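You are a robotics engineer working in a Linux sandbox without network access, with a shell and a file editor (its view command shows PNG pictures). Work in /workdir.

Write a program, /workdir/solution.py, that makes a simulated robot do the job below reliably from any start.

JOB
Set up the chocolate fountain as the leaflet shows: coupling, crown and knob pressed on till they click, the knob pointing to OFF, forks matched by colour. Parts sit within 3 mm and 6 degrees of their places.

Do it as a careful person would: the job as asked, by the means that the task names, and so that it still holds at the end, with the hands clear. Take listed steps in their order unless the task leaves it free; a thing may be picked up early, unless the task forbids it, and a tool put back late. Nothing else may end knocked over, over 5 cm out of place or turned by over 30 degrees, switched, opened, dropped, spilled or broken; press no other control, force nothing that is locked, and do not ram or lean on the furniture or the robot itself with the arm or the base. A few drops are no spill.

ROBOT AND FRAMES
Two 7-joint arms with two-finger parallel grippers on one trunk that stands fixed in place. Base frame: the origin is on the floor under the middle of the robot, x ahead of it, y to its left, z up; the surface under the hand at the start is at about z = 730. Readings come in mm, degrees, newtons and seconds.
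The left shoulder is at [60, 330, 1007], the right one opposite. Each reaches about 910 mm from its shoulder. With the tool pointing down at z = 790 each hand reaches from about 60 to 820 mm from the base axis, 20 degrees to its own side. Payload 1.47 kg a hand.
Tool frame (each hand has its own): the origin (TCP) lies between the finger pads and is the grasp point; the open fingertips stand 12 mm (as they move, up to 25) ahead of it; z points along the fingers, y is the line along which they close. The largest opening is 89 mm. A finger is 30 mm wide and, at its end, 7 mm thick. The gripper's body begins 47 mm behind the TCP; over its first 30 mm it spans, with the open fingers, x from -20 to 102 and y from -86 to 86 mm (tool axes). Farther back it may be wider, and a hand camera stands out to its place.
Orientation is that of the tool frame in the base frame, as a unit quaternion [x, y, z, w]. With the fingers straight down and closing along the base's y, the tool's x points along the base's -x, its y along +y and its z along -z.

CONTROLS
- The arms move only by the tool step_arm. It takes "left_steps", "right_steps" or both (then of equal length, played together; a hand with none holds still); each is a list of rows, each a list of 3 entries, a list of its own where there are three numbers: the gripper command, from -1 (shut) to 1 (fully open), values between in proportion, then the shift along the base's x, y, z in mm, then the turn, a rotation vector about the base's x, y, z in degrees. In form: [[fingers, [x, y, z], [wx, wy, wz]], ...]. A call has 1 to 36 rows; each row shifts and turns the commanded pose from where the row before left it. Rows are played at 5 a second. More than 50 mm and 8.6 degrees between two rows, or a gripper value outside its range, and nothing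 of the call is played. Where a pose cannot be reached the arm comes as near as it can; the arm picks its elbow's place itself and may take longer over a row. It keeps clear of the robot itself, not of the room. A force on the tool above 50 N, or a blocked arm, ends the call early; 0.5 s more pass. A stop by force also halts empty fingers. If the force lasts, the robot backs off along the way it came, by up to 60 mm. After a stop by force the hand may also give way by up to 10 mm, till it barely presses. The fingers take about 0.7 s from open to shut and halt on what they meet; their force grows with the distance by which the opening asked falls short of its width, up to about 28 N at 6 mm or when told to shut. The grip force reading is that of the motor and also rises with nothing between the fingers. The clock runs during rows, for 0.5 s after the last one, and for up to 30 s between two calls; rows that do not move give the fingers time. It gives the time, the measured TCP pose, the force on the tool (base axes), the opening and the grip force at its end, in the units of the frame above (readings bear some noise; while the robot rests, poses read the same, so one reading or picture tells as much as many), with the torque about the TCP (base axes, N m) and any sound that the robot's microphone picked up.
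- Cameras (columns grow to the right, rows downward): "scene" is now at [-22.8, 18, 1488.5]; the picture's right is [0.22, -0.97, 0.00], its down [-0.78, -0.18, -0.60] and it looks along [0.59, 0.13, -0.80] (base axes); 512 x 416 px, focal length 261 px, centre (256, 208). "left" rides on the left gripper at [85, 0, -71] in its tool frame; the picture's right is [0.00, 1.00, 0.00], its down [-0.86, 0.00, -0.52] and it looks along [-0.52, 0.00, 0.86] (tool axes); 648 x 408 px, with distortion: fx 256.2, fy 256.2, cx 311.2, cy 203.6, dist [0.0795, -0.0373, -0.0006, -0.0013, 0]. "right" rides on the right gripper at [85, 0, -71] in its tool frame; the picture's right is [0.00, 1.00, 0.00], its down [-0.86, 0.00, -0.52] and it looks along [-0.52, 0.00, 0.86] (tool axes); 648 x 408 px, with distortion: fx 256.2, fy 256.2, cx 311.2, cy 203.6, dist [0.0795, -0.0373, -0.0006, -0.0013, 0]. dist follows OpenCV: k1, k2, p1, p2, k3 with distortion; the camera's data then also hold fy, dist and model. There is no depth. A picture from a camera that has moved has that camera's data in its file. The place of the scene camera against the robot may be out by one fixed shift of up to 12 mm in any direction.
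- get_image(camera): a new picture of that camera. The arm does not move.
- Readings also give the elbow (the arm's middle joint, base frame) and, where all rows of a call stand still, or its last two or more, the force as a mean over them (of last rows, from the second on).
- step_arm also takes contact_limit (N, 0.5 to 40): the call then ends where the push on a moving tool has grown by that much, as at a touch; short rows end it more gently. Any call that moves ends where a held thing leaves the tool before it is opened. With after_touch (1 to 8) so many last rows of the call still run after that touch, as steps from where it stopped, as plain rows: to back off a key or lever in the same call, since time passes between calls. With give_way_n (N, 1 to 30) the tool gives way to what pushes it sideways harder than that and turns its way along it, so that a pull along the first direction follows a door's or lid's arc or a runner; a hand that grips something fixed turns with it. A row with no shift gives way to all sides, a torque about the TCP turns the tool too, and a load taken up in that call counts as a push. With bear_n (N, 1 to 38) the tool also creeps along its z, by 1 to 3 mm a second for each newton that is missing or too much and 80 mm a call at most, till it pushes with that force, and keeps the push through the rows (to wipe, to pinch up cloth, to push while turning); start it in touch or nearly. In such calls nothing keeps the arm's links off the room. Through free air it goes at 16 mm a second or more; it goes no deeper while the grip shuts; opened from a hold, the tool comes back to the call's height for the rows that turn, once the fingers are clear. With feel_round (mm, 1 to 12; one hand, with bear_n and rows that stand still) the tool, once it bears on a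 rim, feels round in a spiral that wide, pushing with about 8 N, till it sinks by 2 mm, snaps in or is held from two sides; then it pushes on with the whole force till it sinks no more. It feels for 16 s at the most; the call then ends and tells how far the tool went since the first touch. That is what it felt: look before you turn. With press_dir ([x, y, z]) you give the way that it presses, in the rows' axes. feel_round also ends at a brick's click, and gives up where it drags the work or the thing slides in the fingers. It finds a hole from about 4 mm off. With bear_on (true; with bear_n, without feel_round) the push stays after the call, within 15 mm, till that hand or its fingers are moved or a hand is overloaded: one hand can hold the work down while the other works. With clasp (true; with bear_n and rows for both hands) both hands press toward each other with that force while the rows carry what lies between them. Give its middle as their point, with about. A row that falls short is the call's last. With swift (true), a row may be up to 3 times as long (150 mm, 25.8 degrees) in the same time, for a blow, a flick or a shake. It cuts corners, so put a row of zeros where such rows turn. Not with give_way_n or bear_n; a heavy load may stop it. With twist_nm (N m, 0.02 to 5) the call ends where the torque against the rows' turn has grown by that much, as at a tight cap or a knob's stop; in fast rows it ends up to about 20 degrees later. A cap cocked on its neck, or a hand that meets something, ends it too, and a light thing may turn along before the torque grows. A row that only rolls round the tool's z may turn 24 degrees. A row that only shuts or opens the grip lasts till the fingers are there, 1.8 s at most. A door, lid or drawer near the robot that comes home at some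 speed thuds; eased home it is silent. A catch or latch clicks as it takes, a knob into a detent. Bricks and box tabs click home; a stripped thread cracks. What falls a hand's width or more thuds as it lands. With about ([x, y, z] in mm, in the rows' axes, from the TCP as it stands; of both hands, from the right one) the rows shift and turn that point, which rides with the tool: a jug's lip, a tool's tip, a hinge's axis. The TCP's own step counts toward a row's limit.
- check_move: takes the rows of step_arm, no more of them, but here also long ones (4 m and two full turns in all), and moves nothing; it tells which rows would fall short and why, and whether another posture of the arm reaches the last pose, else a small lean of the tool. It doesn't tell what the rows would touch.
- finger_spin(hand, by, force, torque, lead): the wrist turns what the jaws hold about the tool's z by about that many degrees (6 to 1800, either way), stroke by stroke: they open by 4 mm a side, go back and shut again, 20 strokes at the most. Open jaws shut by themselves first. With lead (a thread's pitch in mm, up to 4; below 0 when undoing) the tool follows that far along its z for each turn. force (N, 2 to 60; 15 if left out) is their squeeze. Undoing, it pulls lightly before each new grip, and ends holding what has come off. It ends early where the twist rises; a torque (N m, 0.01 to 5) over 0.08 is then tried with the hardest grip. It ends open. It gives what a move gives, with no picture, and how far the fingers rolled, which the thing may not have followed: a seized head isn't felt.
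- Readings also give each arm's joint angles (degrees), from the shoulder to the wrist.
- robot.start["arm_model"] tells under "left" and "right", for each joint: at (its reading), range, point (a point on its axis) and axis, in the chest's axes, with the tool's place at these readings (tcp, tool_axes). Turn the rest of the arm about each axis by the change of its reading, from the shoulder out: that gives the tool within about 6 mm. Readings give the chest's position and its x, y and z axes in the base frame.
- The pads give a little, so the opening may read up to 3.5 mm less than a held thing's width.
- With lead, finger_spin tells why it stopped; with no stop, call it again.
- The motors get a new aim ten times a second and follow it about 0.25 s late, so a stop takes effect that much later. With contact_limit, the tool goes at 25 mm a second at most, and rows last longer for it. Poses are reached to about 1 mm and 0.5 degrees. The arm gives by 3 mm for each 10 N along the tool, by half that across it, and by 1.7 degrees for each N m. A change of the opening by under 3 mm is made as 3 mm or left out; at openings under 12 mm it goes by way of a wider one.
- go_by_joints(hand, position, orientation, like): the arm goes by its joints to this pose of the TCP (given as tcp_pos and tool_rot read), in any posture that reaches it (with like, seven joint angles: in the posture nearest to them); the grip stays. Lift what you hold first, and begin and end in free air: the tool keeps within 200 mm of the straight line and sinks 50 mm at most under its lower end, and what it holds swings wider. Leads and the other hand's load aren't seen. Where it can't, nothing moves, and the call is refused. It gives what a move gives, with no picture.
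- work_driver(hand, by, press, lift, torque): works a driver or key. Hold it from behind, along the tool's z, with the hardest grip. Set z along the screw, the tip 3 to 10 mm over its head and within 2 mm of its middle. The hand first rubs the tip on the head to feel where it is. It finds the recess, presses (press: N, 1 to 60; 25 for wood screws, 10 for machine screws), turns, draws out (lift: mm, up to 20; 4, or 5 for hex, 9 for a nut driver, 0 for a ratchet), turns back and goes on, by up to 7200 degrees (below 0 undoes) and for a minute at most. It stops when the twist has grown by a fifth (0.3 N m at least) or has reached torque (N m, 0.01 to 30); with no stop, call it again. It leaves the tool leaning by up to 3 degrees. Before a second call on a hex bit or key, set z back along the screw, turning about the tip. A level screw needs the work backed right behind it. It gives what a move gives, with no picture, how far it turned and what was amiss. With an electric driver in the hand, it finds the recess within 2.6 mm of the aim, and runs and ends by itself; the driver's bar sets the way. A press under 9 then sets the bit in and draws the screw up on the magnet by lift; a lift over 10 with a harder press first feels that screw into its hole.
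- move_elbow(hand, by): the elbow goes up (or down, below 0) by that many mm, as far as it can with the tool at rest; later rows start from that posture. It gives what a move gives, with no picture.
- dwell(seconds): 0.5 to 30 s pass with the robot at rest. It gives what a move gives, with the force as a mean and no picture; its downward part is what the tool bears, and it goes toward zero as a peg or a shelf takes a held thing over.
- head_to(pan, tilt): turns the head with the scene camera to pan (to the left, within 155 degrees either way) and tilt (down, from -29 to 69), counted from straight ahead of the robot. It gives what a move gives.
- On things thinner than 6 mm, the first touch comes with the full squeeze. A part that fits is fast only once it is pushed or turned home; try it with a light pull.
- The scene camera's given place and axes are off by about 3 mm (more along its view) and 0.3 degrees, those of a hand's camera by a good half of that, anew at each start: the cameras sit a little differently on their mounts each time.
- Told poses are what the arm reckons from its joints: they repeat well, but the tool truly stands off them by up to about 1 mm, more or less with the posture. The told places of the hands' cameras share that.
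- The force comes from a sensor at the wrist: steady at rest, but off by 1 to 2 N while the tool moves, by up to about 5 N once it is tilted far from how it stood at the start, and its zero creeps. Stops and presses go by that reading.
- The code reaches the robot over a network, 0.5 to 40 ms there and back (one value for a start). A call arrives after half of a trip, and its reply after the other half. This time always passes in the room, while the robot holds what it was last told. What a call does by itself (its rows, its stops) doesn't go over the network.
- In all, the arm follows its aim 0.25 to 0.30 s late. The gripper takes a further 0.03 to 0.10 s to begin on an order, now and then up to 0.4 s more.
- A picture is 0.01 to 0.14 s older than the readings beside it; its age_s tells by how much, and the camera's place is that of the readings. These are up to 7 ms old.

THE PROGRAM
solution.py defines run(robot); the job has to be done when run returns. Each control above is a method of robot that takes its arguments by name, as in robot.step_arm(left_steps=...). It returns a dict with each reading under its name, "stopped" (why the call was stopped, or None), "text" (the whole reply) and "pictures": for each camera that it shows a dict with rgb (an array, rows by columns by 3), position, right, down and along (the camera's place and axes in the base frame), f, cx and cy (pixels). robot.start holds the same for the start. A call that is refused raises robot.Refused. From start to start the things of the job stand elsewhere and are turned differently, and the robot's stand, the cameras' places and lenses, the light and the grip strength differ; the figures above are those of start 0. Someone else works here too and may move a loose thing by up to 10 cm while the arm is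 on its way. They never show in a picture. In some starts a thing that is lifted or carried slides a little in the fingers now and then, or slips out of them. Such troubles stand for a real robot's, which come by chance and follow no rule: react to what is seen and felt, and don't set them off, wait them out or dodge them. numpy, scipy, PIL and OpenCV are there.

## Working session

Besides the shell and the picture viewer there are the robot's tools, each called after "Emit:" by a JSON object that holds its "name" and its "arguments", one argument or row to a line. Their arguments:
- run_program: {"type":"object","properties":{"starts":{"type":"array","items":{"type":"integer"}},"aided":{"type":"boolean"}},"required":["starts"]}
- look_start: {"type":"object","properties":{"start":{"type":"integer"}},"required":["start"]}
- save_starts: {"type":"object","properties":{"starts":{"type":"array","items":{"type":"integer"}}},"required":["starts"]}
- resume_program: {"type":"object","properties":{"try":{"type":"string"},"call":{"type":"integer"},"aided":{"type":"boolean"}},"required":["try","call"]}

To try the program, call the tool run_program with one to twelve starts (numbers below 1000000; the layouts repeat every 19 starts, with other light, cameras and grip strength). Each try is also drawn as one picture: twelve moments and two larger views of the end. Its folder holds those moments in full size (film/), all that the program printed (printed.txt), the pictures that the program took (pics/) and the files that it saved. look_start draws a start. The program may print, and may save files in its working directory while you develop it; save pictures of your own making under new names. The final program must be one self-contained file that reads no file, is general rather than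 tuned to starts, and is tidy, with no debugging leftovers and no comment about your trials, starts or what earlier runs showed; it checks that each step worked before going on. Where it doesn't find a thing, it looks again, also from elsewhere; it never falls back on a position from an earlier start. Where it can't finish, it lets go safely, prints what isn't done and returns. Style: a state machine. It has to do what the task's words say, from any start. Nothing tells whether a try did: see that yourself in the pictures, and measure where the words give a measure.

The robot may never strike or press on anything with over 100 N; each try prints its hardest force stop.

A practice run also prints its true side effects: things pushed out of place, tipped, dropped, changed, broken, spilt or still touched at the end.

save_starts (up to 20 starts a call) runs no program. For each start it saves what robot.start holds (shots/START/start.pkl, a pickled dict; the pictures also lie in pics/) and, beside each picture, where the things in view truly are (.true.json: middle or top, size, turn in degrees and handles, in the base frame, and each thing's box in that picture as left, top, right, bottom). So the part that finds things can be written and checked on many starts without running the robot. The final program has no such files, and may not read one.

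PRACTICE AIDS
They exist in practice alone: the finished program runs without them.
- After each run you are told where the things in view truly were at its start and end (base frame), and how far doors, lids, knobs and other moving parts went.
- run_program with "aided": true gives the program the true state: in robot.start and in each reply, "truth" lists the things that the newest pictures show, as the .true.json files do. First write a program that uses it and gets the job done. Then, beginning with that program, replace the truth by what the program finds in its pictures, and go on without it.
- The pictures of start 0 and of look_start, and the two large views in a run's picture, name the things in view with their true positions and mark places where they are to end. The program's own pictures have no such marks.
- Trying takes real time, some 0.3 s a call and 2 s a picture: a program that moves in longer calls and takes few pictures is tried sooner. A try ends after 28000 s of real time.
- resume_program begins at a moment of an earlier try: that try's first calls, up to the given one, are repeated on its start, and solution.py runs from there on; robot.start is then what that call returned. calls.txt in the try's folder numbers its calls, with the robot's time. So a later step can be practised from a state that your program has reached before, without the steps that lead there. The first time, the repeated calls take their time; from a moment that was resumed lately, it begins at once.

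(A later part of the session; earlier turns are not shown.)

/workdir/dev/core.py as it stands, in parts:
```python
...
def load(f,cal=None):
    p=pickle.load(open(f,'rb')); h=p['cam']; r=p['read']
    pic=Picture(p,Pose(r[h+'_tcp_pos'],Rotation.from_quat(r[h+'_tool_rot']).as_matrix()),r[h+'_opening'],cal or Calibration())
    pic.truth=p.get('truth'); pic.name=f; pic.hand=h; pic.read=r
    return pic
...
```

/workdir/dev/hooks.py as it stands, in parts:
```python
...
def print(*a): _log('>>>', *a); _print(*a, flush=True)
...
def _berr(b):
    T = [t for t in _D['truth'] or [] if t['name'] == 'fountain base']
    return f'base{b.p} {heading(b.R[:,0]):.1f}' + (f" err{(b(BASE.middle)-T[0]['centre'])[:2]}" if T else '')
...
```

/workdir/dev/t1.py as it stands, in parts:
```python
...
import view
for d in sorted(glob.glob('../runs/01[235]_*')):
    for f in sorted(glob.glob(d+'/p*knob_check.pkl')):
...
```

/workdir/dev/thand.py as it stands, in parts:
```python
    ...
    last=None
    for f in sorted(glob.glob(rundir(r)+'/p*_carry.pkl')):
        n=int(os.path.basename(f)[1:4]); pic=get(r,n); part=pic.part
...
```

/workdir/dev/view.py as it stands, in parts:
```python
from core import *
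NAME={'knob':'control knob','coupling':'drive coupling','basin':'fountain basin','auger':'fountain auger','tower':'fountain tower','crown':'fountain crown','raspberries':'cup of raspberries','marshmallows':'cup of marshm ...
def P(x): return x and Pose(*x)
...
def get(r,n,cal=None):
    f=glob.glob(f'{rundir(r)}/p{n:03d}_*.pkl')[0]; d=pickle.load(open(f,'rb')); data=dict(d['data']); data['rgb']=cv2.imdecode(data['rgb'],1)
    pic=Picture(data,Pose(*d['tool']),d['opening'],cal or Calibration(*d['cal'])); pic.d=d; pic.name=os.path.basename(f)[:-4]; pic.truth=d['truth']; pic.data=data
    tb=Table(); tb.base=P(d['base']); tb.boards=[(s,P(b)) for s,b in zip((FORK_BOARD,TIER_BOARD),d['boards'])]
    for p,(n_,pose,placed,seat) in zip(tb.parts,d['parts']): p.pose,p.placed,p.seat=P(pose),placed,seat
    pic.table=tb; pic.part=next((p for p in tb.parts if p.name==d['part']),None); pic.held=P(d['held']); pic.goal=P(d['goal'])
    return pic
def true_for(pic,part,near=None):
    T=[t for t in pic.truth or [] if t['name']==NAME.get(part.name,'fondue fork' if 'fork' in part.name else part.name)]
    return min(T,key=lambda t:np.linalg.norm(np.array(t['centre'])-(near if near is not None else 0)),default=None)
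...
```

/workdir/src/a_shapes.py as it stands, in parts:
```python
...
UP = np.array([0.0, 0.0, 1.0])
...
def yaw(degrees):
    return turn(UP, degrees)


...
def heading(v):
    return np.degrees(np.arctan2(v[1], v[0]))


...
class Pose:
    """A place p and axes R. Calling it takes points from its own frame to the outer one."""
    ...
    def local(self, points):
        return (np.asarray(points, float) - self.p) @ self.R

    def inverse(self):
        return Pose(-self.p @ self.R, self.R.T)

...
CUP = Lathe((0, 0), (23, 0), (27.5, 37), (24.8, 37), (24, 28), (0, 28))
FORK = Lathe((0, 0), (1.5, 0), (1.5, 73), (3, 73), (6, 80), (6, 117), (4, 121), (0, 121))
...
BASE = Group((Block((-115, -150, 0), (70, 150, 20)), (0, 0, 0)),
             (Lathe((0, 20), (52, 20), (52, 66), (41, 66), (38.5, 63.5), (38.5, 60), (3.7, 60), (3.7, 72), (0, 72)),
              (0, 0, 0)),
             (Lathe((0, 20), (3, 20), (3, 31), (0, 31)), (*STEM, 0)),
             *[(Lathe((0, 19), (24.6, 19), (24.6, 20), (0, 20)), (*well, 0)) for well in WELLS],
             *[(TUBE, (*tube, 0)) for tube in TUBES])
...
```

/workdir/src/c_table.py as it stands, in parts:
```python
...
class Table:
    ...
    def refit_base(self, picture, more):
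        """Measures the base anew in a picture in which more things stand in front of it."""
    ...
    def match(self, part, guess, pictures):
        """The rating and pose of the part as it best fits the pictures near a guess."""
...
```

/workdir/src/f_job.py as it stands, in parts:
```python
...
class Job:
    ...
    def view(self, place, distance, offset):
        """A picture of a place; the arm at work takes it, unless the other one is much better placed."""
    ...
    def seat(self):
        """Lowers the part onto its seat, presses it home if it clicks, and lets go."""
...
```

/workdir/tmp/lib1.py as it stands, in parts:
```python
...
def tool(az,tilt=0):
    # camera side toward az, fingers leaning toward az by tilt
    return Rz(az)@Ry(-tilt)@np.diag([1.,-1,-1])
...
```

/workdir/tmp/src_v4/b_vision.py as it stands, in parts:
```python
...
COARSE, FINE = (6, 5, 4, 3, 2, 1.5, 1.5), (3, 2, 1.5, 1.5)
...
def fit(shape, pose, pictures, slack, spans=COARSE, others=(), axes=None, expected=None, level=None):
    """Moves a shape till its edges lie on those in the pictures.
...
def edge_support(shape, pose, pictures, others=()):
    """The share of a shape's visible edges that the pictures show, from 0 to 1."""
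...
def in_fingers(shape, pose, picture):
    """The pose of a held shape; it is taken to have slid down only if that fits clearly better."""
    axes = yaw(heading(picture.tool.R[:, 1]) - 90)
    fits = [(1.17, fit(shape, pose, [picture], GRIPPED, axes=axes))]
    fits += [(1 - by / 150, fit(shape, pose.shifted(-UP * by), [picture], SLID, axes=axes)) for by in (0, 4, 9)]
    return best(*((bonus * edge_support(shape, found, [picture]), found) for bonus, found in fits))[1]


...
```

```bash
cd /workdir/runs; ls 016_start20 | grep -v "^[ps][0-9]"; ls 016_start20/film; tail -5 016_start20/printed.txt; awk '/^FIND crown/{on=1} /^FIND rasp/{on=0} on' 016_start23/log.txt | cut -c1-220
```

```text
calls.txt
film
film.png
first.pkl
log.txt
moves.txt
pics
printed.txt
solution.py
00_0s.png
01_27s.png
02_93s.png
03_118s.png
04_149s.png
05_208s.png
06_263s.png
07_363s.png
08_456s.png
09_563s.png
10_782s.png
11_829s.png
knob: it slipped
knob: it doesn't sit at its place
The fountain is set up.
END robot 828s real 1740s calls 492 pics 124
FIND crown [#277 p73 520s real 1157s]
   search crown 0.57 [ 487.8 -165.4  748.6] t0.0 1s
   recognise crown 0.57 [ 487.8 -165.4  748.6] t0.0 1s
   [ 487.8 -165.4  748.6] t0.0 plan left c1.6 lean30 az-45>-42 short0.0
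PICK crown [#281 p75 525s real 1166s]
    check_move every row is in reach
   #286 530s step l {'contact_limit': 6} p[ 486.6 -164.9  772.3] F[-0.1 -0.3 -0.4] o56.8 j[-3, 63, 61, 103, -97, 40, 62] 
   [ 488.2 -165.8  748.8] t0.2 open 43.2 held [-10.6   0.   21.3] [ 28.8   0.1 -49.5]
CARRY crown [#288 p76 534s real 1177s]
   aim held [-10.9  -0.1  21. ] [ 29.9   0.1 -48.9] [450.7 190.7 954.3] t1.2 base[485.9 157.8 730.7] 3.1
   aim held [-11.1   0.1  20.8] [ 29.9   0.2 -48.9] [485.3 157.6 953.5] t0.2 base[485.8 157.8 730.3] 3.1
SEAT crown [#293 p78 542s real 1192s]
   #295 546s step l {'contact_limit': 4.0} p[484.9 158.7 952.6] F[-0.7  0.  -0.5] o43.2 j[-82, 65, 108, 142, -74, 51, 25] ['stopped in row 16 (left hand): TOUCH']
   left 8.2
   left 8.2
   aim held [-11.5   0.2  20.6] [ 29.3   0.2 -49.2] [485.3 157.8 934.3] t0.9 base[485.9 157.8 730.4] 3.2
   #299 550s step l {'contact_limit': 4.0} p[485.2 159.3 951.9] F[-0.9 -0.1  0. ] o43.5 j[-82, 64, 108, 142, -73, 52, 25] ['stopped in row 6 (left hand): TOUCH']
   left 7.4
   left 7.4
   aim held [-11.3   0.2  20.6] [ 29.4   0.3 -49.2] [487.  158.6 933.4] t0.2 base[486.2 158.  730.3] 3.1
   #303 554s step l {'contact_limit': 4.0} p[486.3 158.1 952.5] F[-0.4 -0.3 -0.1] o43.5 j[-82, 64, 108, 142, -72, 52, 25] ['stopped in row 6 (left hand): TOUCH']
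   left 8.2
   left 8.2
   aim held [-11.2   0.2  20.6] [ 29.9   0.3 -48.9] [486.9 157.7 934.5] t0.7 base[486.  158.2 730.6] 3.1
   #307 558s step l {'contact_limit': 4.0} p[484.5 159.5 951.8] F[-0.9  0.  -0.1] o43.5 j[-83, 64, 108, 142, -73, 50, 26] ['stopped in row 7 (left hand): TOUCH']
   left 7.3
   left 7.3
   aim held [-10.9   0.2  20.7] [ 30.1   0.4 -48.7] [485.2 158.5 933. ] t0.4 base[485.9 158.1 730.1] 3.1
   #311 562s step l {'contact_limit': 4.0} p[484.9 160.7 951.1] F[-0.9  0.1  0. ] o43.5 j[-83, 64, 108, 143, -74, 50, 25] ['stopped in row 7 (left hand): TOUCH']
   left 7.1
   left 7.1
   aim held [-11.1   0.2  20.7] [ 29.6   0.4 -49. ] [485.2 159.3 932.4] t0.7 base[485.8 157.9 730.4] 3.1
   #315 565s step l {'contact_limit': 4.0} p[485.4 158.2 952.7] F[-0.4 -0.3  0. ] o43.5 j[-82, 64, 108, 142, -73, 50, 25] ['stopped in row 6 (left hand): TOUCH']
   left 8.4
   left 8.4
   aim held [-11.    0.2  20.8] [ 30.    0.4 -48.8] [486.2 157.  934.3] t0.4 base[486.1 158.  730.4] 3.1
>>> crown: it caught on the way down
CARRY crown [#318 p84 567s real 1265s]
   aim held [-10.9  -0.1  20.8] [ 30.9   0.4 -48.2] [450.9 189.5 953.9] t1.1 base[485.9 158.  730.8] 3.1
   aim held [-11.8   0.2  20.4] [ 30.5   0.5 -48.5] [485.2 159.  954.2] t0.6 base[485.9 157.8 730.5] 3.1
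SEAT crown [#322 p86 570s real 1274s]
   #324 575s step l {'contact_limit': 4.0} p[485.4 158.6 953.1] F[-0.3 -0.3 -0.2] o43.5 j[-83, 63, 108, 143, -73, 49, 25] ['stopped in row 16 (left hand): TOUCH']
   left 8.5
   left 8.5
   aim held [-11.    0.2  20.7] [ 30.8   0.4 -48.3] [486.2 157.3 934.5] t0.6 base[485.7 157.8 730.4] 3.1
   #328 579s step l {'contact_limit': 4.0} p[484.  159.8 952.2] F[-0.4 -0.1 -0.4] o43.5 j[-84, 64, 108, 143, -73, 48, 25] ['stopped in row 6 (left hand): TOUCH']
   left 7.9
   left 7.9
   aim held [-11.    0.2  20.7] [ 30.8   0.5 -48.3] [485.5 158.1 934. ] t0.2 base[485.8 158.  730.4] 3.1
   #332 582s step l {'contact_limit': 4.0} p[487.9 160.  953. ] F[-0.6 -0.5  0. ] o43.5 j[-83, 63, 107, 143, -73, 48, 25] ['stopped in row 6 (left hand): TOUCH']
   left 8.8
   left 8.8
   aim held [-11.3   0.1  20.6] [ 30.1   0.5 -48.8] [488.7 158.6 934.6] t0.8 base[486.1 158.1 730.5] 3.1
   #336 586s step l {'contact_limit': 4.0} p[482.8 160.  951.1] F[-0.4 -0.1 -0.3] o43.5 j[-84, 63, 108, 143, -72, 49, 25] ['stopped in row 7 (left hand): TOUCH']
   left 6.7
   left 6.7
   aim held [-11.2   0.3  20.5] [ 30.6   0.6 -48.5] [483.4 158.5 932.9] t0.4 base[485.9 157.7 730.5] 3.0
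   #340 590s step l {'contact_limit': 4.0} p[485.  161.6 950.8] F[-0.4 -0.2 -0.4] o43.5 j[-84, 63, 107, 143, -72, 48, 24] ['stopped in row 6 (left hand): TOUCH']
   left 6.5
   left 6.5
   aim held [-11.    0.2  20.7] [ 30.4   0.6 -48.6] [485.8 160.  932.6] t0.5 base[485.9 158.2 730.5] 3.1
   #344 593s step l {'contact_limit': 4.0} p[485.6 157.5 952.9] F[-0.2 -0.4 -0.3] o43.5 j[-83, 62, 108, 143, -72, 48, 25] ['stopped in row 5 (left hand): TOUCH']
   left 8.6
   left 8.6
   aim held [-11.    0.2  20.6] [ 30.4   0.6 -48.5] [486.6 156.4 934.6] t0.3 base[486.  158.1 730.5] 3.1
>>> crown: it caught on the way down
CARRY crown [#347 p92 596s real 1338s]
   aim held [-11.   -0.   20.6] [ 31.1   0.6 -48.1] [451.2 189.7 954.4] t1.1 base[485.7 157.9 730.7] 3.1
   aim held [-11.7   0.2  20.3] [ 30.9   0.6 -48.3] [484.4 158.6 953.3] t0.6 base[485.9 157.8 730.5] 3.1
SEAT crown [#351 p94 598s real 1345s]
   #353 603s step l {'contact_limit': 4.0} p[485.7 159.  953. ] F[-0.4 -0.1 -0.1] o43.5 j[-84, 62, 108, 143, -72, 47, 24] ['stopped in row 17 (left hand): TOUCH']
   left 8.6
   left 8.6
   aim held [-11.    0.2  20.6] [ 30.9   0.6 -48.3] [486.6 157.5 934.9] t0.3 base[486.  157.7 730.4] 3.1
   #357 607s step l {'contact_limit': 4.0} p[484.5 160.  950.8] F[-0.8  0.  -0.7] o43.5 j[-84, 62, 108, 144, -73, 47, 25] ['stopped in row 7 (left hand): TOUCH']
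   left 6.6
   left 6.6
   aim held [-11.    0.4  20.6] [ 30.8   0.6 -48.3] [485.5 158.3 932.8] t0.4 base[485.6 157.7 730.5] 3.1
   #361 612s step l {'contact_limit': 4.0} p[484.9 159.7 946.2] F[-0.7  0.4  0.3] o43.5 j[-84, 62, 107, 143, -73, 46, 25] ['stopped in row 9 (left hand): TOUCH']
   left 1.9
   #362 614s step l {'contact_limit': 12} p[486.  159.8 944.3] F[-2.9  1.3 11.6] o43.5 j[-84, 62, 106, 144, -74, 45, 25] ['heard: snap']
CHECK crown [#365 p96 616s real 1396s]
   on_seat 0.55 off[-1.   1.8 -0.9] t1.7
   goal [486.1 158.7 921.1] t0.1 clicked True State.FIND []
```

View /workdir/runs/016_start23/film.png

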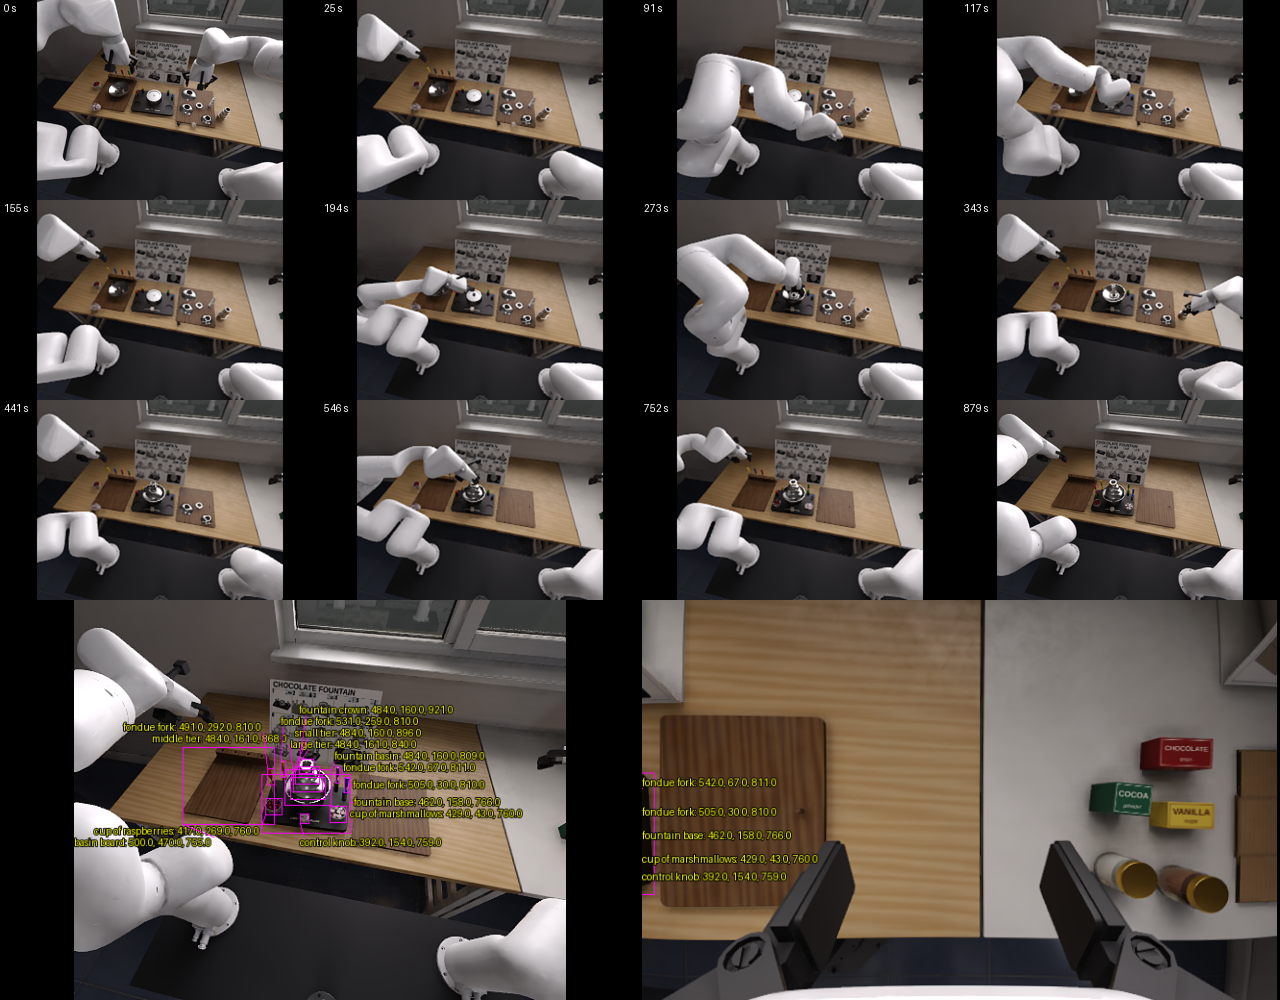

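```bash
cd /workdir/runs; for d in 013_* 015_* 016_*; do echo "$d $(awk '/^SEAT /{n=$2 ($3~/#/?"":$3); on=1; c=0; next} /^[A-Z]/{if(on&&c>1) printf "%s:%d ", n, c; on=0} on&&/contact_limit.: (4|5|12)\.0/{c++}' $d/log.txt)"; done; awk '/^FIND knob/{on=1} /^FIND coup/{on=0} on' 016_start20/log.txt | cut -c1-200
```

```text
013_start12 
013_start13 knob:2 tower:3 largetier:2 middletier:2 greenfork:2 bluefork:2 yellowfork:2 redfork:2 
013_start14 
013_start3 tower:3 largetier:2 middletier:2 marshmallows:4 greenfork:2 bluefork:2 yellowfork:2 redfork:2 
013_start4 tower:3 largetier:2 middletier:2 crown:4 marshmallows:2 greenfork:3 yellowfork:2 redfork:2 
013_start5 tower:3 largetier:2 middletier:2 greenfork:2 bluefork:2 yellowfork:2 redfork:2 
013_start6 tower:3 largetier:2 middletier:2 marshmallows:4 greenfork:2 bluefork:2 yellowfork:2 redfork:4 
013_start7 tower:3 largetier:2 middletier:2 greenfork:2 bluefork:2 yellowfork:3 redfork:2 
015_start10 tower:3 largetier:2 
015_start11 tower:3 largetier:2 middletier:2 
015_start12 tower:3 largetier:3 middletier:2 greenfork:4 
015_start14 tower:3 largetier:2 middletier:2 greenfork:3 bluefork:2 yellowfork:2 redfork:2 redfork:2 
015_start16 tower:3 largetier:2 middletier:2 yellowfork:2 redfork:2 
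015_start17 tower:3 largetier:2 middletier:2 greenfork:2 bluefork:2 yellowfork:2 redfork:2 
015_start9 tower:3 largetier:2 greenfork:2 bluefork:2 yellowfork:2 redfork:2 
016_start20 knob:6 tower:3 largetier:2 middletier:2 smalltier:2 greenfork:2 bluefork:2 yellowfork:2 redfork:2 
016_start21 tower:3 largetier:2 middletier:5 smalltier:2 crown:4 raspberries:4 marshmallows:6 greenfork:2 bluefork:2 yellowfork:2 redfork:2 
016_start22 tower:3 largetier:3 middletier:3 smalltier:2 greenfork:2 bluefork:2 yellowfork:2 redfork:2 
016_start23 tower:3 largetier:2 middletier:2 smalltier:2 crown:6 crown:6 crown:3 marshmallows:2 greenfork:2 bluefork:2 yellowfork:2 redfork:2 
016_start24 tower:3 largetier:2 middletier:2 smalltier:2 greenfork:2 bluefork:2 yellowfork:2 redfork:2 
016_start25 tower:3 largetier:2 middletier:2 smalltier:2 raspberries:2 marshmallows:4 greenfork:2 bluefork:2 yellowfork:2 redfork:2 
016_start26 tower:3 largetier:2 middletier:2 smalltier:2 raspberries:2 greenfork:2 bluefork:2 yellowfork:2 redfork:2 
FIND knob [#32 p12 44s real 407s]
   search knob 0.57 [ 358.  -157.9  740.2] t3.6 1s
   recognise knob 0.57 [ 358.  -157.9  740.2] t3.7 1s
   [ 358.  -157.9  740.2] t3.7 plan left c2.2 lean20 az-102>9 short0.0
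PICK knob [#38 p14 82s real 459s]
    check_move every row is in reach
   #43 90s step l {'contact_limit': 6} p[ 358.4 -159.   763.3] F[-0.1  0.2  0. ] o41.2 j[52, 31, 3, 114, 39, 26, -82] 
   [ 357.8 -158.2  739.7] t3.6 open 29.2 held [-9.7  0.  22.6] [ 19.8  -0.4 -53.8]
CARRY knob [#45 p15 93s real 477s]
   aim held [-9.9 -0.2 22.6] [ 19.9  -0.3 -53.7] [397.9  99.6 794.9] t0.2 base[528.6 114.4 730.6] 6.4
   aim held [-9.7 -0.4 22.9] [ 20.7  -0.3 -53.4] [435.8 104.1 795.4] t1.0 base[528.9 114.4 730.7] 6.5
SEAT knob [#50 p17 100s real 499s]
   #52 101s step l {'contact_limit': 4.0} p[437.8 103.7 815.9] F[-0.2  0.2  0. ] o0.0 j[109, 13, -74, 148, -11, 14, 55] ['stopped in row 1 (left hand): the held thing left the tool; the commanded pose
>>> knob: it slipped
CHECK knob [#53 p17 103s real 505s]
   on_seat 0.37 off[-2.2 -0.8  9.8] t3.4
   on_seat 0.41 off[-2.6  0.4  5.6] t1.0
>>> knob: it doesn't sit at its place
SEARCH knob [#61 p19 118s real 529s]
   search knob 0.76 [432.6 104.5 766.4] t37.7 2s
   [432.6 104.5 766.4] t37.7
FIND knob [#69 p23 124s real 552s]
   search knob 0.70 [432.5 103.8 765.8] t36.0 1s
   recognise knob 0.70 [432.5 103.8 765.8] t36.0 1s
   [432.5 103.8 765.8] t36.0 plan right c2.1 lean20 az22>26 short0.0
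PICK knob [#81 p27 143s real 585s]
    check_move every row is in reach
   #88 159s step r {'contact_limit': 6} p[419.2 104.7 786.7] F[-1.2  1.2 -0.6] o41.2 j[20, 41, 48, 122, -110, 70, 128] 
   [432.5 103.8 766.4] t36.4 open 28.8 held [-9.7  0.  22.7] [ 19.5  -0.1 -53.9]
CARRY knob [#90 p28 162s real 608s]
   aim held [-9.9  0.  22.7] [ 19.5  -0.2 -53.9] [400.4  86.9 795.5] t0.1 base[528.9 113.9 729.9] 6.3
   aim held [-9.9  0.3 22.8] [ 20.   -0.1 -53.7] [437.1 103.  794.4] t0.7 base[529.3 113.6 729.7] 6.3
SEAT knob [#94 p30 165s real 616s]
   #96 170s step r {'contact_limit': 4.0} p[438.1 104.1 794. ] F[0.  0.5 0.6] o28.8 j[-2, 44, 57, 115, -76, 42, 78] ['stopped in row 16 (right hand): TOUCH']
   left 10.3
   left 10.3
   aim held [-10.1   0.6  22.9] [ 20.5  -0.1 -53.5] [436.8 103.3 774. ] t0.5 base[529.1 113.6 730. ] 6.3
   #100 174s step r {'contact_limit': 4.0} p[438.2 104.4 793.7] F[0.3 0.2 0. ] o28.8 j[-1, 43, 57, 115, -76, 42, 77] ['stopped in row 6 (right hand): TOUCH']
   left 9.7
   left 9.7
   aim held [-10.3   0.5  22.8] [ 20.9  -0.  -53.4] [436.4 103.4 774.4] t0.5 base[529.  113.6 730.1] 6.3
   #104 178s step r {'contact_limit': 4.0} p[439.  104.7 794.2] F[-0.5  0.6  0.2] o28.8 j[-1, 43, 57, 115, -76, 41, 78] ['stopped in row 6 (right hand): TOUCH']
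   left 9.9
   left 9.9
   aim held [-10.2   0.5  23. ] [ 21.2   0.1 -53.2] [438.3 103.9 773.7] t0.5 base[529.  113.8 729.7] 6.3
   #108 181s step r {'contact_limit': 4.0} p[437.2 103.7 794.5] F[0.5 0.8 0.7] o28.8 j[-1, 42, 56, 116, -77, 40, 79] ['stopped in row 7 (right hand): TOUCH']
   left 10.6
   left 10.6
   aim held [-10.3   0.4  23. ] [ 21.5   0.1 -53.1] [435.1 103.4 774. ] t0.3 base[529.  113.8 729.7] 6.3
   #112 185s step r {'contact_limit': 4.0} p[437.7 104.9 794.4] F[-0.5  0.3  0.6] o28.8 j[-1, 42, 56, 116, -77, 40, 79] ['stopped in row 6 (right hand): TOUCH']
   left 10.4
   left 10.4
   aim held [-10.3   0.3  23. ] [ 21.8   0.2 -53. ] [436.6 104.3 774.4] t0.6 base[528.9 113.7 729.9] 6.3
   #116 190s step r {'contact_limit': 4.0} p[437.5 103.7 785.7] F[-0.2  0.6  1.3] o28.8 j[0, 42, 54, 116, -78, 40, 81] ['stopped in row 12 (right hand): TOUCH']
   left 1.5
   #117 192s step r {'contact_limit': 12} p[437.4 103.9 785.7] F[0.  0.6 0.8] o28.8 j[0, 42, 54, 116, -79, 39, 81] ['stopped in row 8 (right hand): TOUCH']
   #118 195s step r {'contact_limit': 15} p[437.5 104.  785.6] F[-0.9  0.2  2.3] o28.8 j[1, 42, 54, 116, -79, 39, 82] ['stopped in row 8 (right hand): TOUCH']
   #119 197s step r {'contact_limit': 18} p[438.  103.5 784.4] F[-0.3  0.   0.8] o28.8 j[1, 42, 53, 116, -78, 39, 81] ['heard: snap', 'stopped in row 9 (right hand): TOUCH']
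CHECK knob [#121 p35 199s real 672s]
   on_seat 0.49 off[0.1 0.4 0.2] t1.3
   goal [436.5 103.2 759.3] t0.2 clicked True State.FIND []
```

```bash
cd /workdir/runs; awk '/^FIND tower/{on=1} /^FIND large/{on=0} on' 016_start21/log.txt | cut -c1-200; echo; awk '/^FIND basin/{on=1} /^FIND auger/{on=0} on' 016_start23/log.txt | cut -c1-200
```

```text
FIND tower [#165 p39 308s real 779s]
   search tower 0.61 [ 793.7 -304.6  792.5] t0.0 1s
   recognise tower 0.61 [ 793.7 -304.6  792.5] t0.0 2s
   [ 793.7 -304.6  792.5] t0.0 plan right c0.7 lean37 az15>19 short0.0
PICK tower [#169 p41 313s real 789s]
    check_move every row is in reach
   #174 321s step r {'contact_limit': 6} p[ 789.8 -305.4  836.9] F[-0.7 -1.4  2.3] o50.0 j[-2, 42, 6, 94, 29, 9, -41] 
   [ 793.5 -304.3  792.9] t0.2 open 32.1 held [-23.8   0.   37.4] [ 34.7   0.1 -45.6]
CARRY tower [#176 p42 324s real 801s]
   #177 325s step r  p[ 763.  -249.9  889.5] F[-0.8 -1.5  2.1] o0.0 j[8, 32, 0, 101, 26, 11, -32] ['stopped in row 5 (right hand): the held thing left the tool; the commanded pose is now the measured 
>>> tower: stopped in row 5 (right hand): the held thing left the tool; the commanded pose is now the measured one
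SEARCH tower [#178 p42 326s real 805s]
   search tower 0.61 [ 783.2 -295.7  792.7] t0.0 3s
   [ 783.2 -295.7  792.7] t0.0
FIND tower [#186 p46 333s real 820s]
   search tower 0.68 [ 783.2 -295.7  792.6] t0.0 1s
   recognise tower 0.68 [ 783.2 -295.7  792.6] t0.0 1s
   [ 783.2 -295.7  792.6] t0.0 plan right c0.7 lean37 az15>19 short0.0
PICK tower [#190 p48 338s real 829s]
    check_move every row is in reach
   #195 346s step r {'contact_limit': 6} p[ 778.2 -295.8  836.6] F[-0.5 -1.4  2.3] o50.0 j[-2, 40, 7, 97, 27, 7, -39] 
   [ 783.2 -295.4  792.9] t0.1 open 37.3 held [-22.9   0.   38. ] [ 34.5  -0.2 -45.7]
CARRY tower [#197 p49 349s real 842s]
   aim held [-22.6  -0.   38.2] [ 34.5  -0.2 -45.7] [ 595.3  105.9 1005.6] t0.0 base[642.9 121.2 731.2] 4.0
   aim held [-21.1  -0.   39.1] [ 33.1  -0.2 -46.8] [ 645.   122.3 1005.4] t1.7 base[643.  121.1 731.4] 4.0
SEAT tower [#202 p51 357s real 859s]
   #204 366s step r {'contact_limit': 4.0} p[638.7 119.2 986.7] F[-0.6 -1.3  0.7] o37.3 j[56, 32, -20, 86, -4, 31, 26] 
   #205 373s step r {'contact_limit': 4.0} p[638.7 119.2 929.3] F[ 0.  -0.4  0.9] o37.3 j[57, 36, -22, 90, -2, 23, 26] 
   #206 378s step r {'contact_limit': 4.0} p[638.7 119.7 902.3] F[-0.3 -1.1  2.4] o37.3 j[57, 38, -22, 91, -2, 20, 26] ['stopped in row 20 (right hand): TOUCH']
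   left -0.3
CHECK tower [#208 p51 380s real 926s]
   on_seat 0.53 off[-1.  -1.3 -0.3] t0.8
   goal [642.9 121.2 858.3] t0.1 clicked False State.FIND []

FIND basin [#102 p28 209s real 654s]
   search basin 0.65 [512.6 440.  759.7] t0.0 1s
   recognise basin 0.65 [512.6 440.  759.7] t0.0 2s
   [512.6 440.  759.7] t0.0 plan left c2.3 lean10 az30>18 short0.0
PICK basin [#106 p30 214s real 663s]
    check_move every row is in reach
   #111 222s step l {'contact_limit': 6} p[518.1 443.5 773. ] F[-0.3  0.2 -0.1] o69.6 j[-75, 33, 59, 132, -61, 34, 61] 
   [512.4 440.2 759.9] t0.3 open 58.4 held [-8.4  0.  11.9] [  9.9   0.4 -56.4]
CARRY basin [#113 p31 225s real 675s]
   #114 226s step l  p[517.8 443.3 845.9] F[-0.1  0.2 -0.2] o11.2 j[-90, 26, 78, 133, -46, 40, 50] ['stopped in row 4 (left hand): the held thing left the tool; the commanded pose is now the measured 
>>> basin: stopped in row 4 (left hand): the held thing left the tool; the commanded pose is now the measured one
SEARCH basin [#115 p31 227s real 677s]
   search basin 0.74 [512.2 441.3 759.9] t0.0 4s
   [512.2 441.3 759.9] t0.0
FIND basin [#123 p35 234s real 690s]
   search basin 0.22 [512.8 472.9 760.3] t9.0 1s
   search basin 0.36 [514.  475.7 760.1] t0.0 2s
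   recognise basin 0.36 [514.  475.7 760.1] t0.0 4s
FIND basin [#127 p37 240s real 701s]
   search basin 0.67 [515.8 504.5 759.8] t0.0 1s
   recognise basin 0.67 [515.8 504.5 759.8] t0.0 2s
   [515.8 504.5 759.8] t0.0 plan left c2.3 lean10 az15>18 short0.0
PICK basin [#131 p39 247s real 709s]
    check_move every row is in reach
   #136 254s step l {'contact_limit': 6} p[521.6 506.2 771.9] F[-0.2  0.2 -0.1] o69.6 j[-85, 43, 64, 127, -65, 39, 38] 
   [515.6 504.7 759.9] t0.3 open 57.9 held [-8.1 -0.  10.8] [  9.7  -0.1 -56.5]
CARRY basin [#138 p40 258s real 719s]
   aim held [-8.7  0.1 10.6] [  9.8  -0.1 -56.5] [386.9 126.4 862.4] t0.3 base[485.4 159.6 730.4] 3.0
   aim held [-9.9  0.  17.1] [  8.   -0.1 -56.7] [485.8 159.8 856.9] t2.0 base[485.2 159.6 730.4] 3.1
SEAT basin [#143 p42 265s real 732s]
   #145 274s step l {'contact_limit': 4.0} p[491.6 162.6 828.3] F[-0.3  0.1  0.2] o57.9 j[-94, -17, 117, 134, 19, 33, 28] ['stopped in row 32 (left hand): TOUCH']
   left 0.0
CHECK basin [#147 p42 276s real 744s]
   on_seat 0.63 off[-0.5  0.9  0.1] t0.6
   goal [485.7 158.2 809.5] t0.1 clicked False State.FIND []
```

```bash
cd /workdir/dev; cat > stats.py <<'E'
import re,glob,sys,numpy as np,collections
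np.set_printoptions(suppress=True,precision=1,linewidth=200)
V=lambda s:np.array(s.split(),float)
off=collections.defaultdict(list); rows=[]
for d in sorted(sum((glob.glob(f'/workdir/runs/{a}*') for a in sys.argv[1:]),[])):
    part=None; seat=None
    for l in open(d+'/log.txt'):
        m=re.match(r'([A-Z_]+) (.*) \[#',l)
        if m:
            st,part=m[1],m[2]
            if st=='CARRY': seat=dict(d=d[-11:],part=part,aims=[],lefts=[],touch=[]); rows.append(seat)
            continue
        m=re.match(r'\s+on_seat ([\d.]+) off\[([^]]*)\]',l)
        if m and float(m[1])>.4: off[part].append(V(m[2]))
        m=re.match(r'\s+aim held \[([^]]*)\] \[[^]]*\] \[([^]]*)\] t([\d.]+).* base\[([^]]*)\] (-?[\d.]+)',l)
        if m: seat['aims'].append((V(m[2]),V(m[4]),float(m[5])))
        m=re.match(r'\s+#\d+ \d+s step ([lr]) .*contact_limit.*p\[([^]]*)\]',l)
        if m and st=='SEAT': seat['last']=V(m[2]); seat['arm']=m[1]
        m=re.match(r'\s+left (-?[\d.]+)',l)
        if m and (not seat['touch'] or seat['touch'][-1] is not seat['last']): seat['lefts'].append(float(m[1])); seat['touch'].append(seat['last'])
for p,o in off.items(): print(p,len(o),np.mean(o,0),np.std(o,0))
for s in rows:
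    if len(s['lefts'])>1: print(s['d'],s['part'],s['arm'],s['lefts'],[(t-s['touch'][0])[:2] for t in s['touch'][1:]])
E
python3 stats.py 013 015 016 | sed 's/array//g' | cut -c1-250
```

```text
knob 23 [0.2 0.  0.7] [0.6 0.3 1.1]
coupling 23 [ 0.   0.  -0.2] [0.2 0.4 0.2]
basin 21 [ 0.4 -0.   0.2] [0.5 0.4 0.1]
auger 21 [0.1 0.1 0.3] [0.3 0.4 0.3]
tower 20 [ 0.3 -0.1 -0.3] [0.7 1.  0.2]
large tier 20 [-0.   0.6  0.8] [0.5 0.5 0.3]
middle tier 19 [0.3 0.6 0. ] [0.5 0.5 0.3]
small tier 19 [-0.1  0.5 -0.6] [0.6 0.6 0.8]
crown 19 [-0.2  0.9 -0.4] [0.5 0.6 0.4]
raspberries 18 [-0.1  0.  -0.2] [0.3 0.5 0.2]
marshmallows 18 [-0.2 -0.8 -0.2] [0.5 0.5 0.3]
yellow fork 15 [-0.8 -0.1  0.3] [1.9 1.5 0.2]
red fork 12 [-0.2  0.2  0.2] [1.5 0.8 0.1]
green fork 14 [-0.5  0.3  0.2] [2.  1.6 0.2]
blue fork 12 [-1.1 -0.9  0.3] [1.8 1.1 0.1]
013_start13 knob r [9.3, 0.8] [([-0.5,  0.4])]
/013_start3 marshmallows r [7.2, 7.2, 8.8, -0.8] [([ 0.4, -0.6]), ([2.7, 0.8]), ([-1.7, -0.8])]
/013_start4 crown l [5.9, 5.8, 6.1, 2.0] [([ 0.3, -0.1]), ([1.7, 0.3]), ([-1.5,  0.8])]
/013_start4 marshmallows l [8.9, -0.6] [([-0.9, -0.5])]
/013_start4 green fork l [51.9, 48.5, 0.4] [([-0.3, -0.4]), ([ 0.8, -0.5])]
/013_start6 marshmallows r [6.6, 8.0, 8.7, -0.4] [([0.6, 1. ]), ([2. , 0.8]), ([-0.1,  0.2])]
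/013_start6 red fork l [45.7, 51.3, -0.3] [([0. , 0.3]), ([1.7, 0.1])]
/013_start7 yellow fork l [49.3, 49.1, -0.9] [([0.3, 0.2]), ([ 2.4, -0.1])]
015_start12 large tier r [6.8, 1.2] [([-1.9, -0.8])]
015_start12 green fork l [10.3, 10.6, 10.2, 1.7] [([-2. , -0.8]), ([-1.2, -1.1]), ([-5.2, -0.6])]
015_start14 green fork l [53.6, 1.8] [([2.1, 0.7])]
015_start14 red fork l [49.1, -0.7] [([ 0.7, -0.9])]
016_start20 knob r [10.3, 9.7, 9.9, 10.6, 10.4, 1.5] [([0.1, 0.3]), ([0.9, 0.6]), ([-0.9, -0.4]), ([-0.4,  0.8]), ([-0.6, -0.4])]
016_start21 middle tier r [26.5, 25.6, 25.6, -0.4] [([-1.2, -0.3]), ([ 0. , -0.1]), ([-3.6, -1. ])]
016_start21 crown r [6.6, 6.8, 8.7, 1.3] [([ 0.2, -0.3]), ([ 2. , -0.2]), ([-0.7, -0.2])]
016_start21 raspberries l [8.9, 8.2, 8.5, -0.3] [([0.8, 0. ]), ([1.5, 0.1]), ([-0.1,  0. ])]
016_start21 marshmallows r [7.8, 7.5, 8.2, 6.3, 8.6, -0.7] [([0., 0.]), ([0.6, 0.3]), ([-1. , -0.6]), ([0.1, 0.9]), ([ 0. , -0.2])]
016_start22 middle tier r [26.1, -0.0] [([-0.7, -1. ])]
016_start23 crown l [8.2, 7.4, 8.2, 7.3, 7.1, 8.4] [([0.3, 0.6]), ([ 1.4, -0.6]), ([-0.4,  0.8]), ([0., 2.]), ([ 0.5, -0.5])]
016_start23 crown l [8.5, 7.9, 8.8, 6.7, 6.5, 8.6] [([-1.4,  1.2]), ([2.5, 1.4]), ([-2.6,  1.4]), ([-0.4,  3. ]), ([ 0.2, -1.1])]
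016_start23 crown l [8.6, 6.6, 1.9] [([-1.2,  1. ]), ([-0.8,  0.7])]
016_start23 marshmallows l [8.2, 0.3] [([-0.3,  0.6])]
016_start25 raspberries l [7.3, -0.8] [([-0.3,  0.1])]
016_start25 marshmallows r [6.9, 8.0, 8.9, -0.1] [([0.2, 1.1]), ([1.7, 0.7]), ([-0.8,  0. ])]
016_start26 raspberries l [7.9, 0.2] [([0.1, 0.4])]
```

```bash
cd /workdir/dev; cat > taim.py <<'E'
# relative error of the aim, from the aided runs
from core import *
import view,collections
res=collections.defaultdict(list)
for d in sorted(glob.glob('../runs/01[235]_*'))[int(sys.argv[1])::2]:
    r=os.path.basename(d).replace('start',''); fs=sorted(glob.glob(d+'/p[0-9]*.pkl'))
    for a,b,c in zip(fs,fs[1:],fs[2:]):
        if not(a.endswith('pick.pkl') and b.endswith('carry.pkl') and c.endswith('carry.pkl')): continue
        p1,p2=[view.get(r,int(os.path.basename(f)[1:4])) for f in (b,c)]; part=p1.part; sh=part.shape
        if not p1.held or not p2.held: continue
        F=yaw(heading(p2.tool.R[:,1])-90); F=F if F[:,0]@p2.tool.R[:,0]>0 else F@yaw(180)
        T={x['name']:x for x in p2.truth}; h0=p1.held; tp=view.true_for(p2,part,(p2.tool@h0)(sh.middle))
        if not tp or 'fountain base' not in T or p1.opening<8: continue
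        h1=p1.tool.inverse()@in_fingers(sh,p1.tool@h0,p1); h2=p2.tool.inverse()@in_fingers(sh,p2.tool@h1,p2)
        t=p1.table; t.refit_base(p1,[(sh,p1.tool@h1)]); b1=t.base; t.refit_base(p2,[(sh,p2.tool@h2)]); b2=t.base
        tb=np.array(T['fountain base']['centre'])+22.5*b2.R[:,0]; tc=np.array(tp['centre'])-UP*3*(sh is CUP)
        row=dict(run=r,n=b,h=[((p2.tool@h)(sh.middle)-tc)@F for h in (h0,h1,h2)],foot=[((p2.tool@h).p-(p2.tool@h0).p)@F for h in (h1,h2)],b=[(x.p-tb)@F for x in (b1,b2)],tilt=tp['tilt'],side=p2.d['side'])
        if 'tier' in part.name or part.name=='crown':
            tw=t.parts[4]; row['tw']=[]
            for pic,h in ((p1,h1),(p2,h2)):
                others=[(sh,pic.tool@h)]+[(q.shape,q.pose) for q in t.parts if q.placed and q is not tw]
                P=fit(tw.shape,b2@Pose(tw.seat),[pic],(2,2,.3,.3,.3,.01),FINE,others=others)
                row['tw'].append((P(tw.shape.middle)-T['fountain tower']['centre'])@F if 'fountain tower' in T else np.full(3,np.nan))
            row['twb']=(np.array(T['fountain tower']['centre'])-tb)@F if 'fountain tower' in T else np.full(3,np.nan)
        res['fork' if sh is FORK else 'cup' if sh is CUP else 'tier' if 'tier' in part.name else part.name].append(row)
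pickle.dump(dict(res),open(f'../tmp/aim{sys.argv[1]}.pkl','wb'))
E
export OMP_NUM_THREADS=1; timeout 550 python3 taim.py 0 & timeout 550 python3 taim.py 1; wait; cat > taim2.py <<'E'
import pickle,numpy as np,collections
np.set_printoptions(suppress=True,precision=1,linewidth=200,sign=' ',floatmode='fixed')
R=collections.defaultdict(list)
for k in (0,1):
    for n,v in pickle.load(open(f'../tmp/aim{k}.pkl','rb')).items(): R[n]+=v
def st(x): x=np.array(x)[:,:2]; x=x[~np.isnan(x).any(1)]; return f'{np.median(x,0)}±{1.48*np.median(np.abs(x-np.median(x,0)),0)}'
for n,v in R.items():
    print(n,len(v),'h0-b1',st([r['h'][0]-r['b'][0] for r in v]),'h0-b2',st([r['h'][0]-r['b'][1] for r in v]),'h1-b2',st([r['h'][1]-r['b'][1] for r in v]),'h2-b2',st([r['h'][2]-r['b'][1] for r in v]),'foot',st([r['foot'][0] for r in v]),st([r['foot'][1] for r in v]),'b2',st([r['b'][1] for r in v]))
    if 'tw' in v[0]: print('    h0-tw1',st([r['h'][0]-r['tw'][0] for r in v]),'h0-tw2',st([r['h'][0]-r['tw'][1] for r in v]),'h2-tw2',st([r['h'][2]-r['tw'][1] for r in v]),'h0-b2+twb',st([r['h'][0]-r['b'][1]+r['twb'] for r in v]),'h2-b2+twb',st([r['h'][2]-r['b'][1]+r['twb'] for r in v]),'twb',st([r['twb'] for r in v]))
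E
python3 taim2.py
```

```text
knob 21 h0-b1 [ 0.5  0.1]±[ 0.4  0.7] h0-b2 [ 0.4  0.2]±[ 0.6  0.5] h1-b2 [ 0.1  0.3]±[ 0.6  0.6] h2-b2 [ 0.1  0.3]±[ 0.5  0.5] foot [-0.2  0.1]±[ 0.5  0.1] [-0.0  0.1]±[ 0.5  0.2] b2 [ 0.1  0.0]±[ 0.8  0.5]
coupling 18 h0-b1 [ 1.0 -0.0]±[ 0.6  0.5] h0-b2 [ 1.2  0.1]±[ 0.6  0.4] h1-b2 [ 0.7  0.2]±[ 0.4  0.3] h2-b2 [ 0.6  0.2]±[ 0.4  0.3] foot [-0.1  0.1]±[ 0.4  0.1] [-0.1  0.1]±[ 0.5  0.2] b2 [-0.2 -0.1]±[ 0.7  0.9]
basin 16 h0-b1 [-0.0 -0.0]±[ 0.3  0.4] h0-b2 [-0.1  0.3]±[ 0.3  0.5] h1-b2 [-0.2  0.2]±[ 0.2  0.6] h2-b2 [-0.2  0.2]±[ 0.3  0.4] foot [-0.1 -0.0]±[ 0.1  0.1] [-0.2 -0.0]±[ 0.3  0.1] b2 [ 0.2 -0.1]±[ 0.3  0.7]
auger 16 h0-b1 [-0.1 -0.4]±[ 0.8  0.9] h0-b2 [-0.3 -0.2]±[ 0.6  0.7] h1-b2 [-0.3 -0.1]±[ 0.7  0.7] h2-b2 [-0.3 -0.2]±[ 0.5  0.7] foot [ 0.2  0.1]±[ 0.3  0.2] [ 0.2  0.0]±[ 0.4  0.2] b2 [ 0.4  0.1]±[ 0.6  0.9]
tower 15 h0-b1 [ 0.2 -0.4]±[ 0.5  0.6] h0-b2 [ 0.0 -0.3]±[ 0.5  0.6] h1-b2 [-0.1 -0.2]±[ 0.4  0.8] h2-b2 [-0.3 -0.3]±[ 0.7  0.7] foot [-0.2 -0.1]±[ 0.1  0.2] [-0.2 -0.1]±[ 0.4  0.2] b2 [ 0.0  0.2]±[ 1.0  0.9]
tier 42 h0-b1 [-0.6 -0.3]±[ 0.6  0.6] h0-b2 [-0.8 -0.3]±[ 0.5  0.5] h1-b2 [-0.1 -0.3]±[ 0.5  0.5] h2-b2 [-0.2 -0.2]±[ 0.4  0.5] foot [ 0.5  0.0]±[ 0.5  0.1] [ 0.5  0.1]±[ 0.5  0.2] b2 [ 0.3 -0.0]±[ 0.5  0.6]
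    h0-tw1 [-0.6 -0.1]±[ 0.8  0.6] h0-tw2 [-0.9 -0.3]±[ 0.7  0.6] h2-tw2 [-0.4 -0.2]±[ 0.6  0.5] h0-b2+twb [-0.4 -0.2]±[ 0.9  0.7] h2-b2+twb [ 0.3 -0.2]±[ 0.9  0.6] twb [ 0.4  0.0]±[ 0.7  0.6]
crown 14 h0-b1 [-0.3 -0.3]±[ 0.5  0.6] h0-b2 [-0.4 -0.4]±[ 0.6  0.7] h1-b2 [-0.3 -0.4]±[ 0.6  0.5] h2-b2 [-0.6 -0.4]±[ 0.7  0.5] foot [-0.0  0.1]±[ 0.6  0.0] [-0.4  0.1]±[ 0.4  0.1] b2 [ 0.2  0.1]±[ 0.7  0.9]
    h0-tw1 [-0.0 -0.3]±[ 0.5  0.4] h0-tw2 [-0.2 -0.5]±[ 1.4  0.5] h2-tw2 [-0.5 -0.4]±[ 1.0  0.5] h0-b2+twb [ 0.1 -0.3]±[ 0.8  0.4] h2-b2+twb [-0.2 -0.2]±[ 1.0  0.5] twb [ 0.4  0.0]±[ 0.6  0.5]
cup 26 h0-b1 [ 0.2 -0.2]±[ 0.7  0.6] h0-b2 [ 0.3 -0.2]±[ 0.9  0.4] h1-b2 [ 0.4 -0.1]±[ 0.7  0.6] h2-b2 [ 0.5 -0.1]±[ 0.7  0.5] foot [ 0.3  0.0]±[ 0.6  0.1] [ 0.2 -0.0]±[ 0.5  0.1] b2 [ 0.3 -0.1]±[ 0.9  0.9]
fork 46 h0-b1 [ 0.3 -0.1]±[ 0.6  0.5] h0-b2 [ 0.3 -0.1]±[ 0.7  0.7] h1-b2 [ 0.5 -0.0]±[ 1.0  0.7] h2-b2 [-0.1  0.1]±[ 1.0  0.7] foot [-0.2  0.1]±[ 1.6  0.1] [-1.9  0.1]±[ 1.7  0.3] b2 [ 0.2 -0.0]±[ 0.7  0.7]
```

```bash
cd /workdir/dev; cat > t1.py <<'E'
from core import *
import view
out={k:[] for k in range(8)}
for d in sorted(glob.glob('../runs/01[56]_*')):
    for f in sorted(glob.glob(d+'/p*knob_check.pkl')+glob.glob(d+'/p*coupli_check.pkl')):
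        r=os.path.basename(d).replace('start',''); n=int(os.path.basename(f)[1:4]); pic=view.get(r,n); t=pic.table
        t.refit_base(pic,[]); b=t.base
        for k,(sh,pl) in enumerate(BASE.members[1:2]+BASE.members[3:]):
            P=b@Pose(pl)
            if edge_support(sh,P,[pic])<.3: continue
            Q=fit(sh,P,[pic],(3,3,.01,.01,.01,.01),FINE); out[k].append(b.local(Q.p))
for k,v in out.items():
    if v: print(k,len(v),np.median(v,0),np.std(v,0))
E
OMP_NUM_THREADS=1 timeout 550 python3 t1.py; python3 view.py 016_21 p 2 $(ls ../runs/016_start21/p*marshm_seat.pkl | head -2 | sed 's/.*\/p0*\([0-9]*\)_.*/\1/')
```

```text
0 30 [ 0.02  0.01 -0.  ] [0.13 0.16 0.  ]
1 26 [-61.61 113.09  -0.  ] [0.12 0.12 0.  ]
2 31 [ -61.53 -113.3     0.  ] [0.31 0.26 0.  ]
3 17 [ 12.14 129.87   0.  ] [0.15 0.1  0.  ]
4 21 [50.02 95.97  0.  ] [0.29 0.25 0.  ]
5 17 [ 50.01 -95.94  -0.  ] [0.16 0.13 0.  ]
6 18 [  12.03 -129.96    0.  ] [0.28 0.18 0.  ]
```

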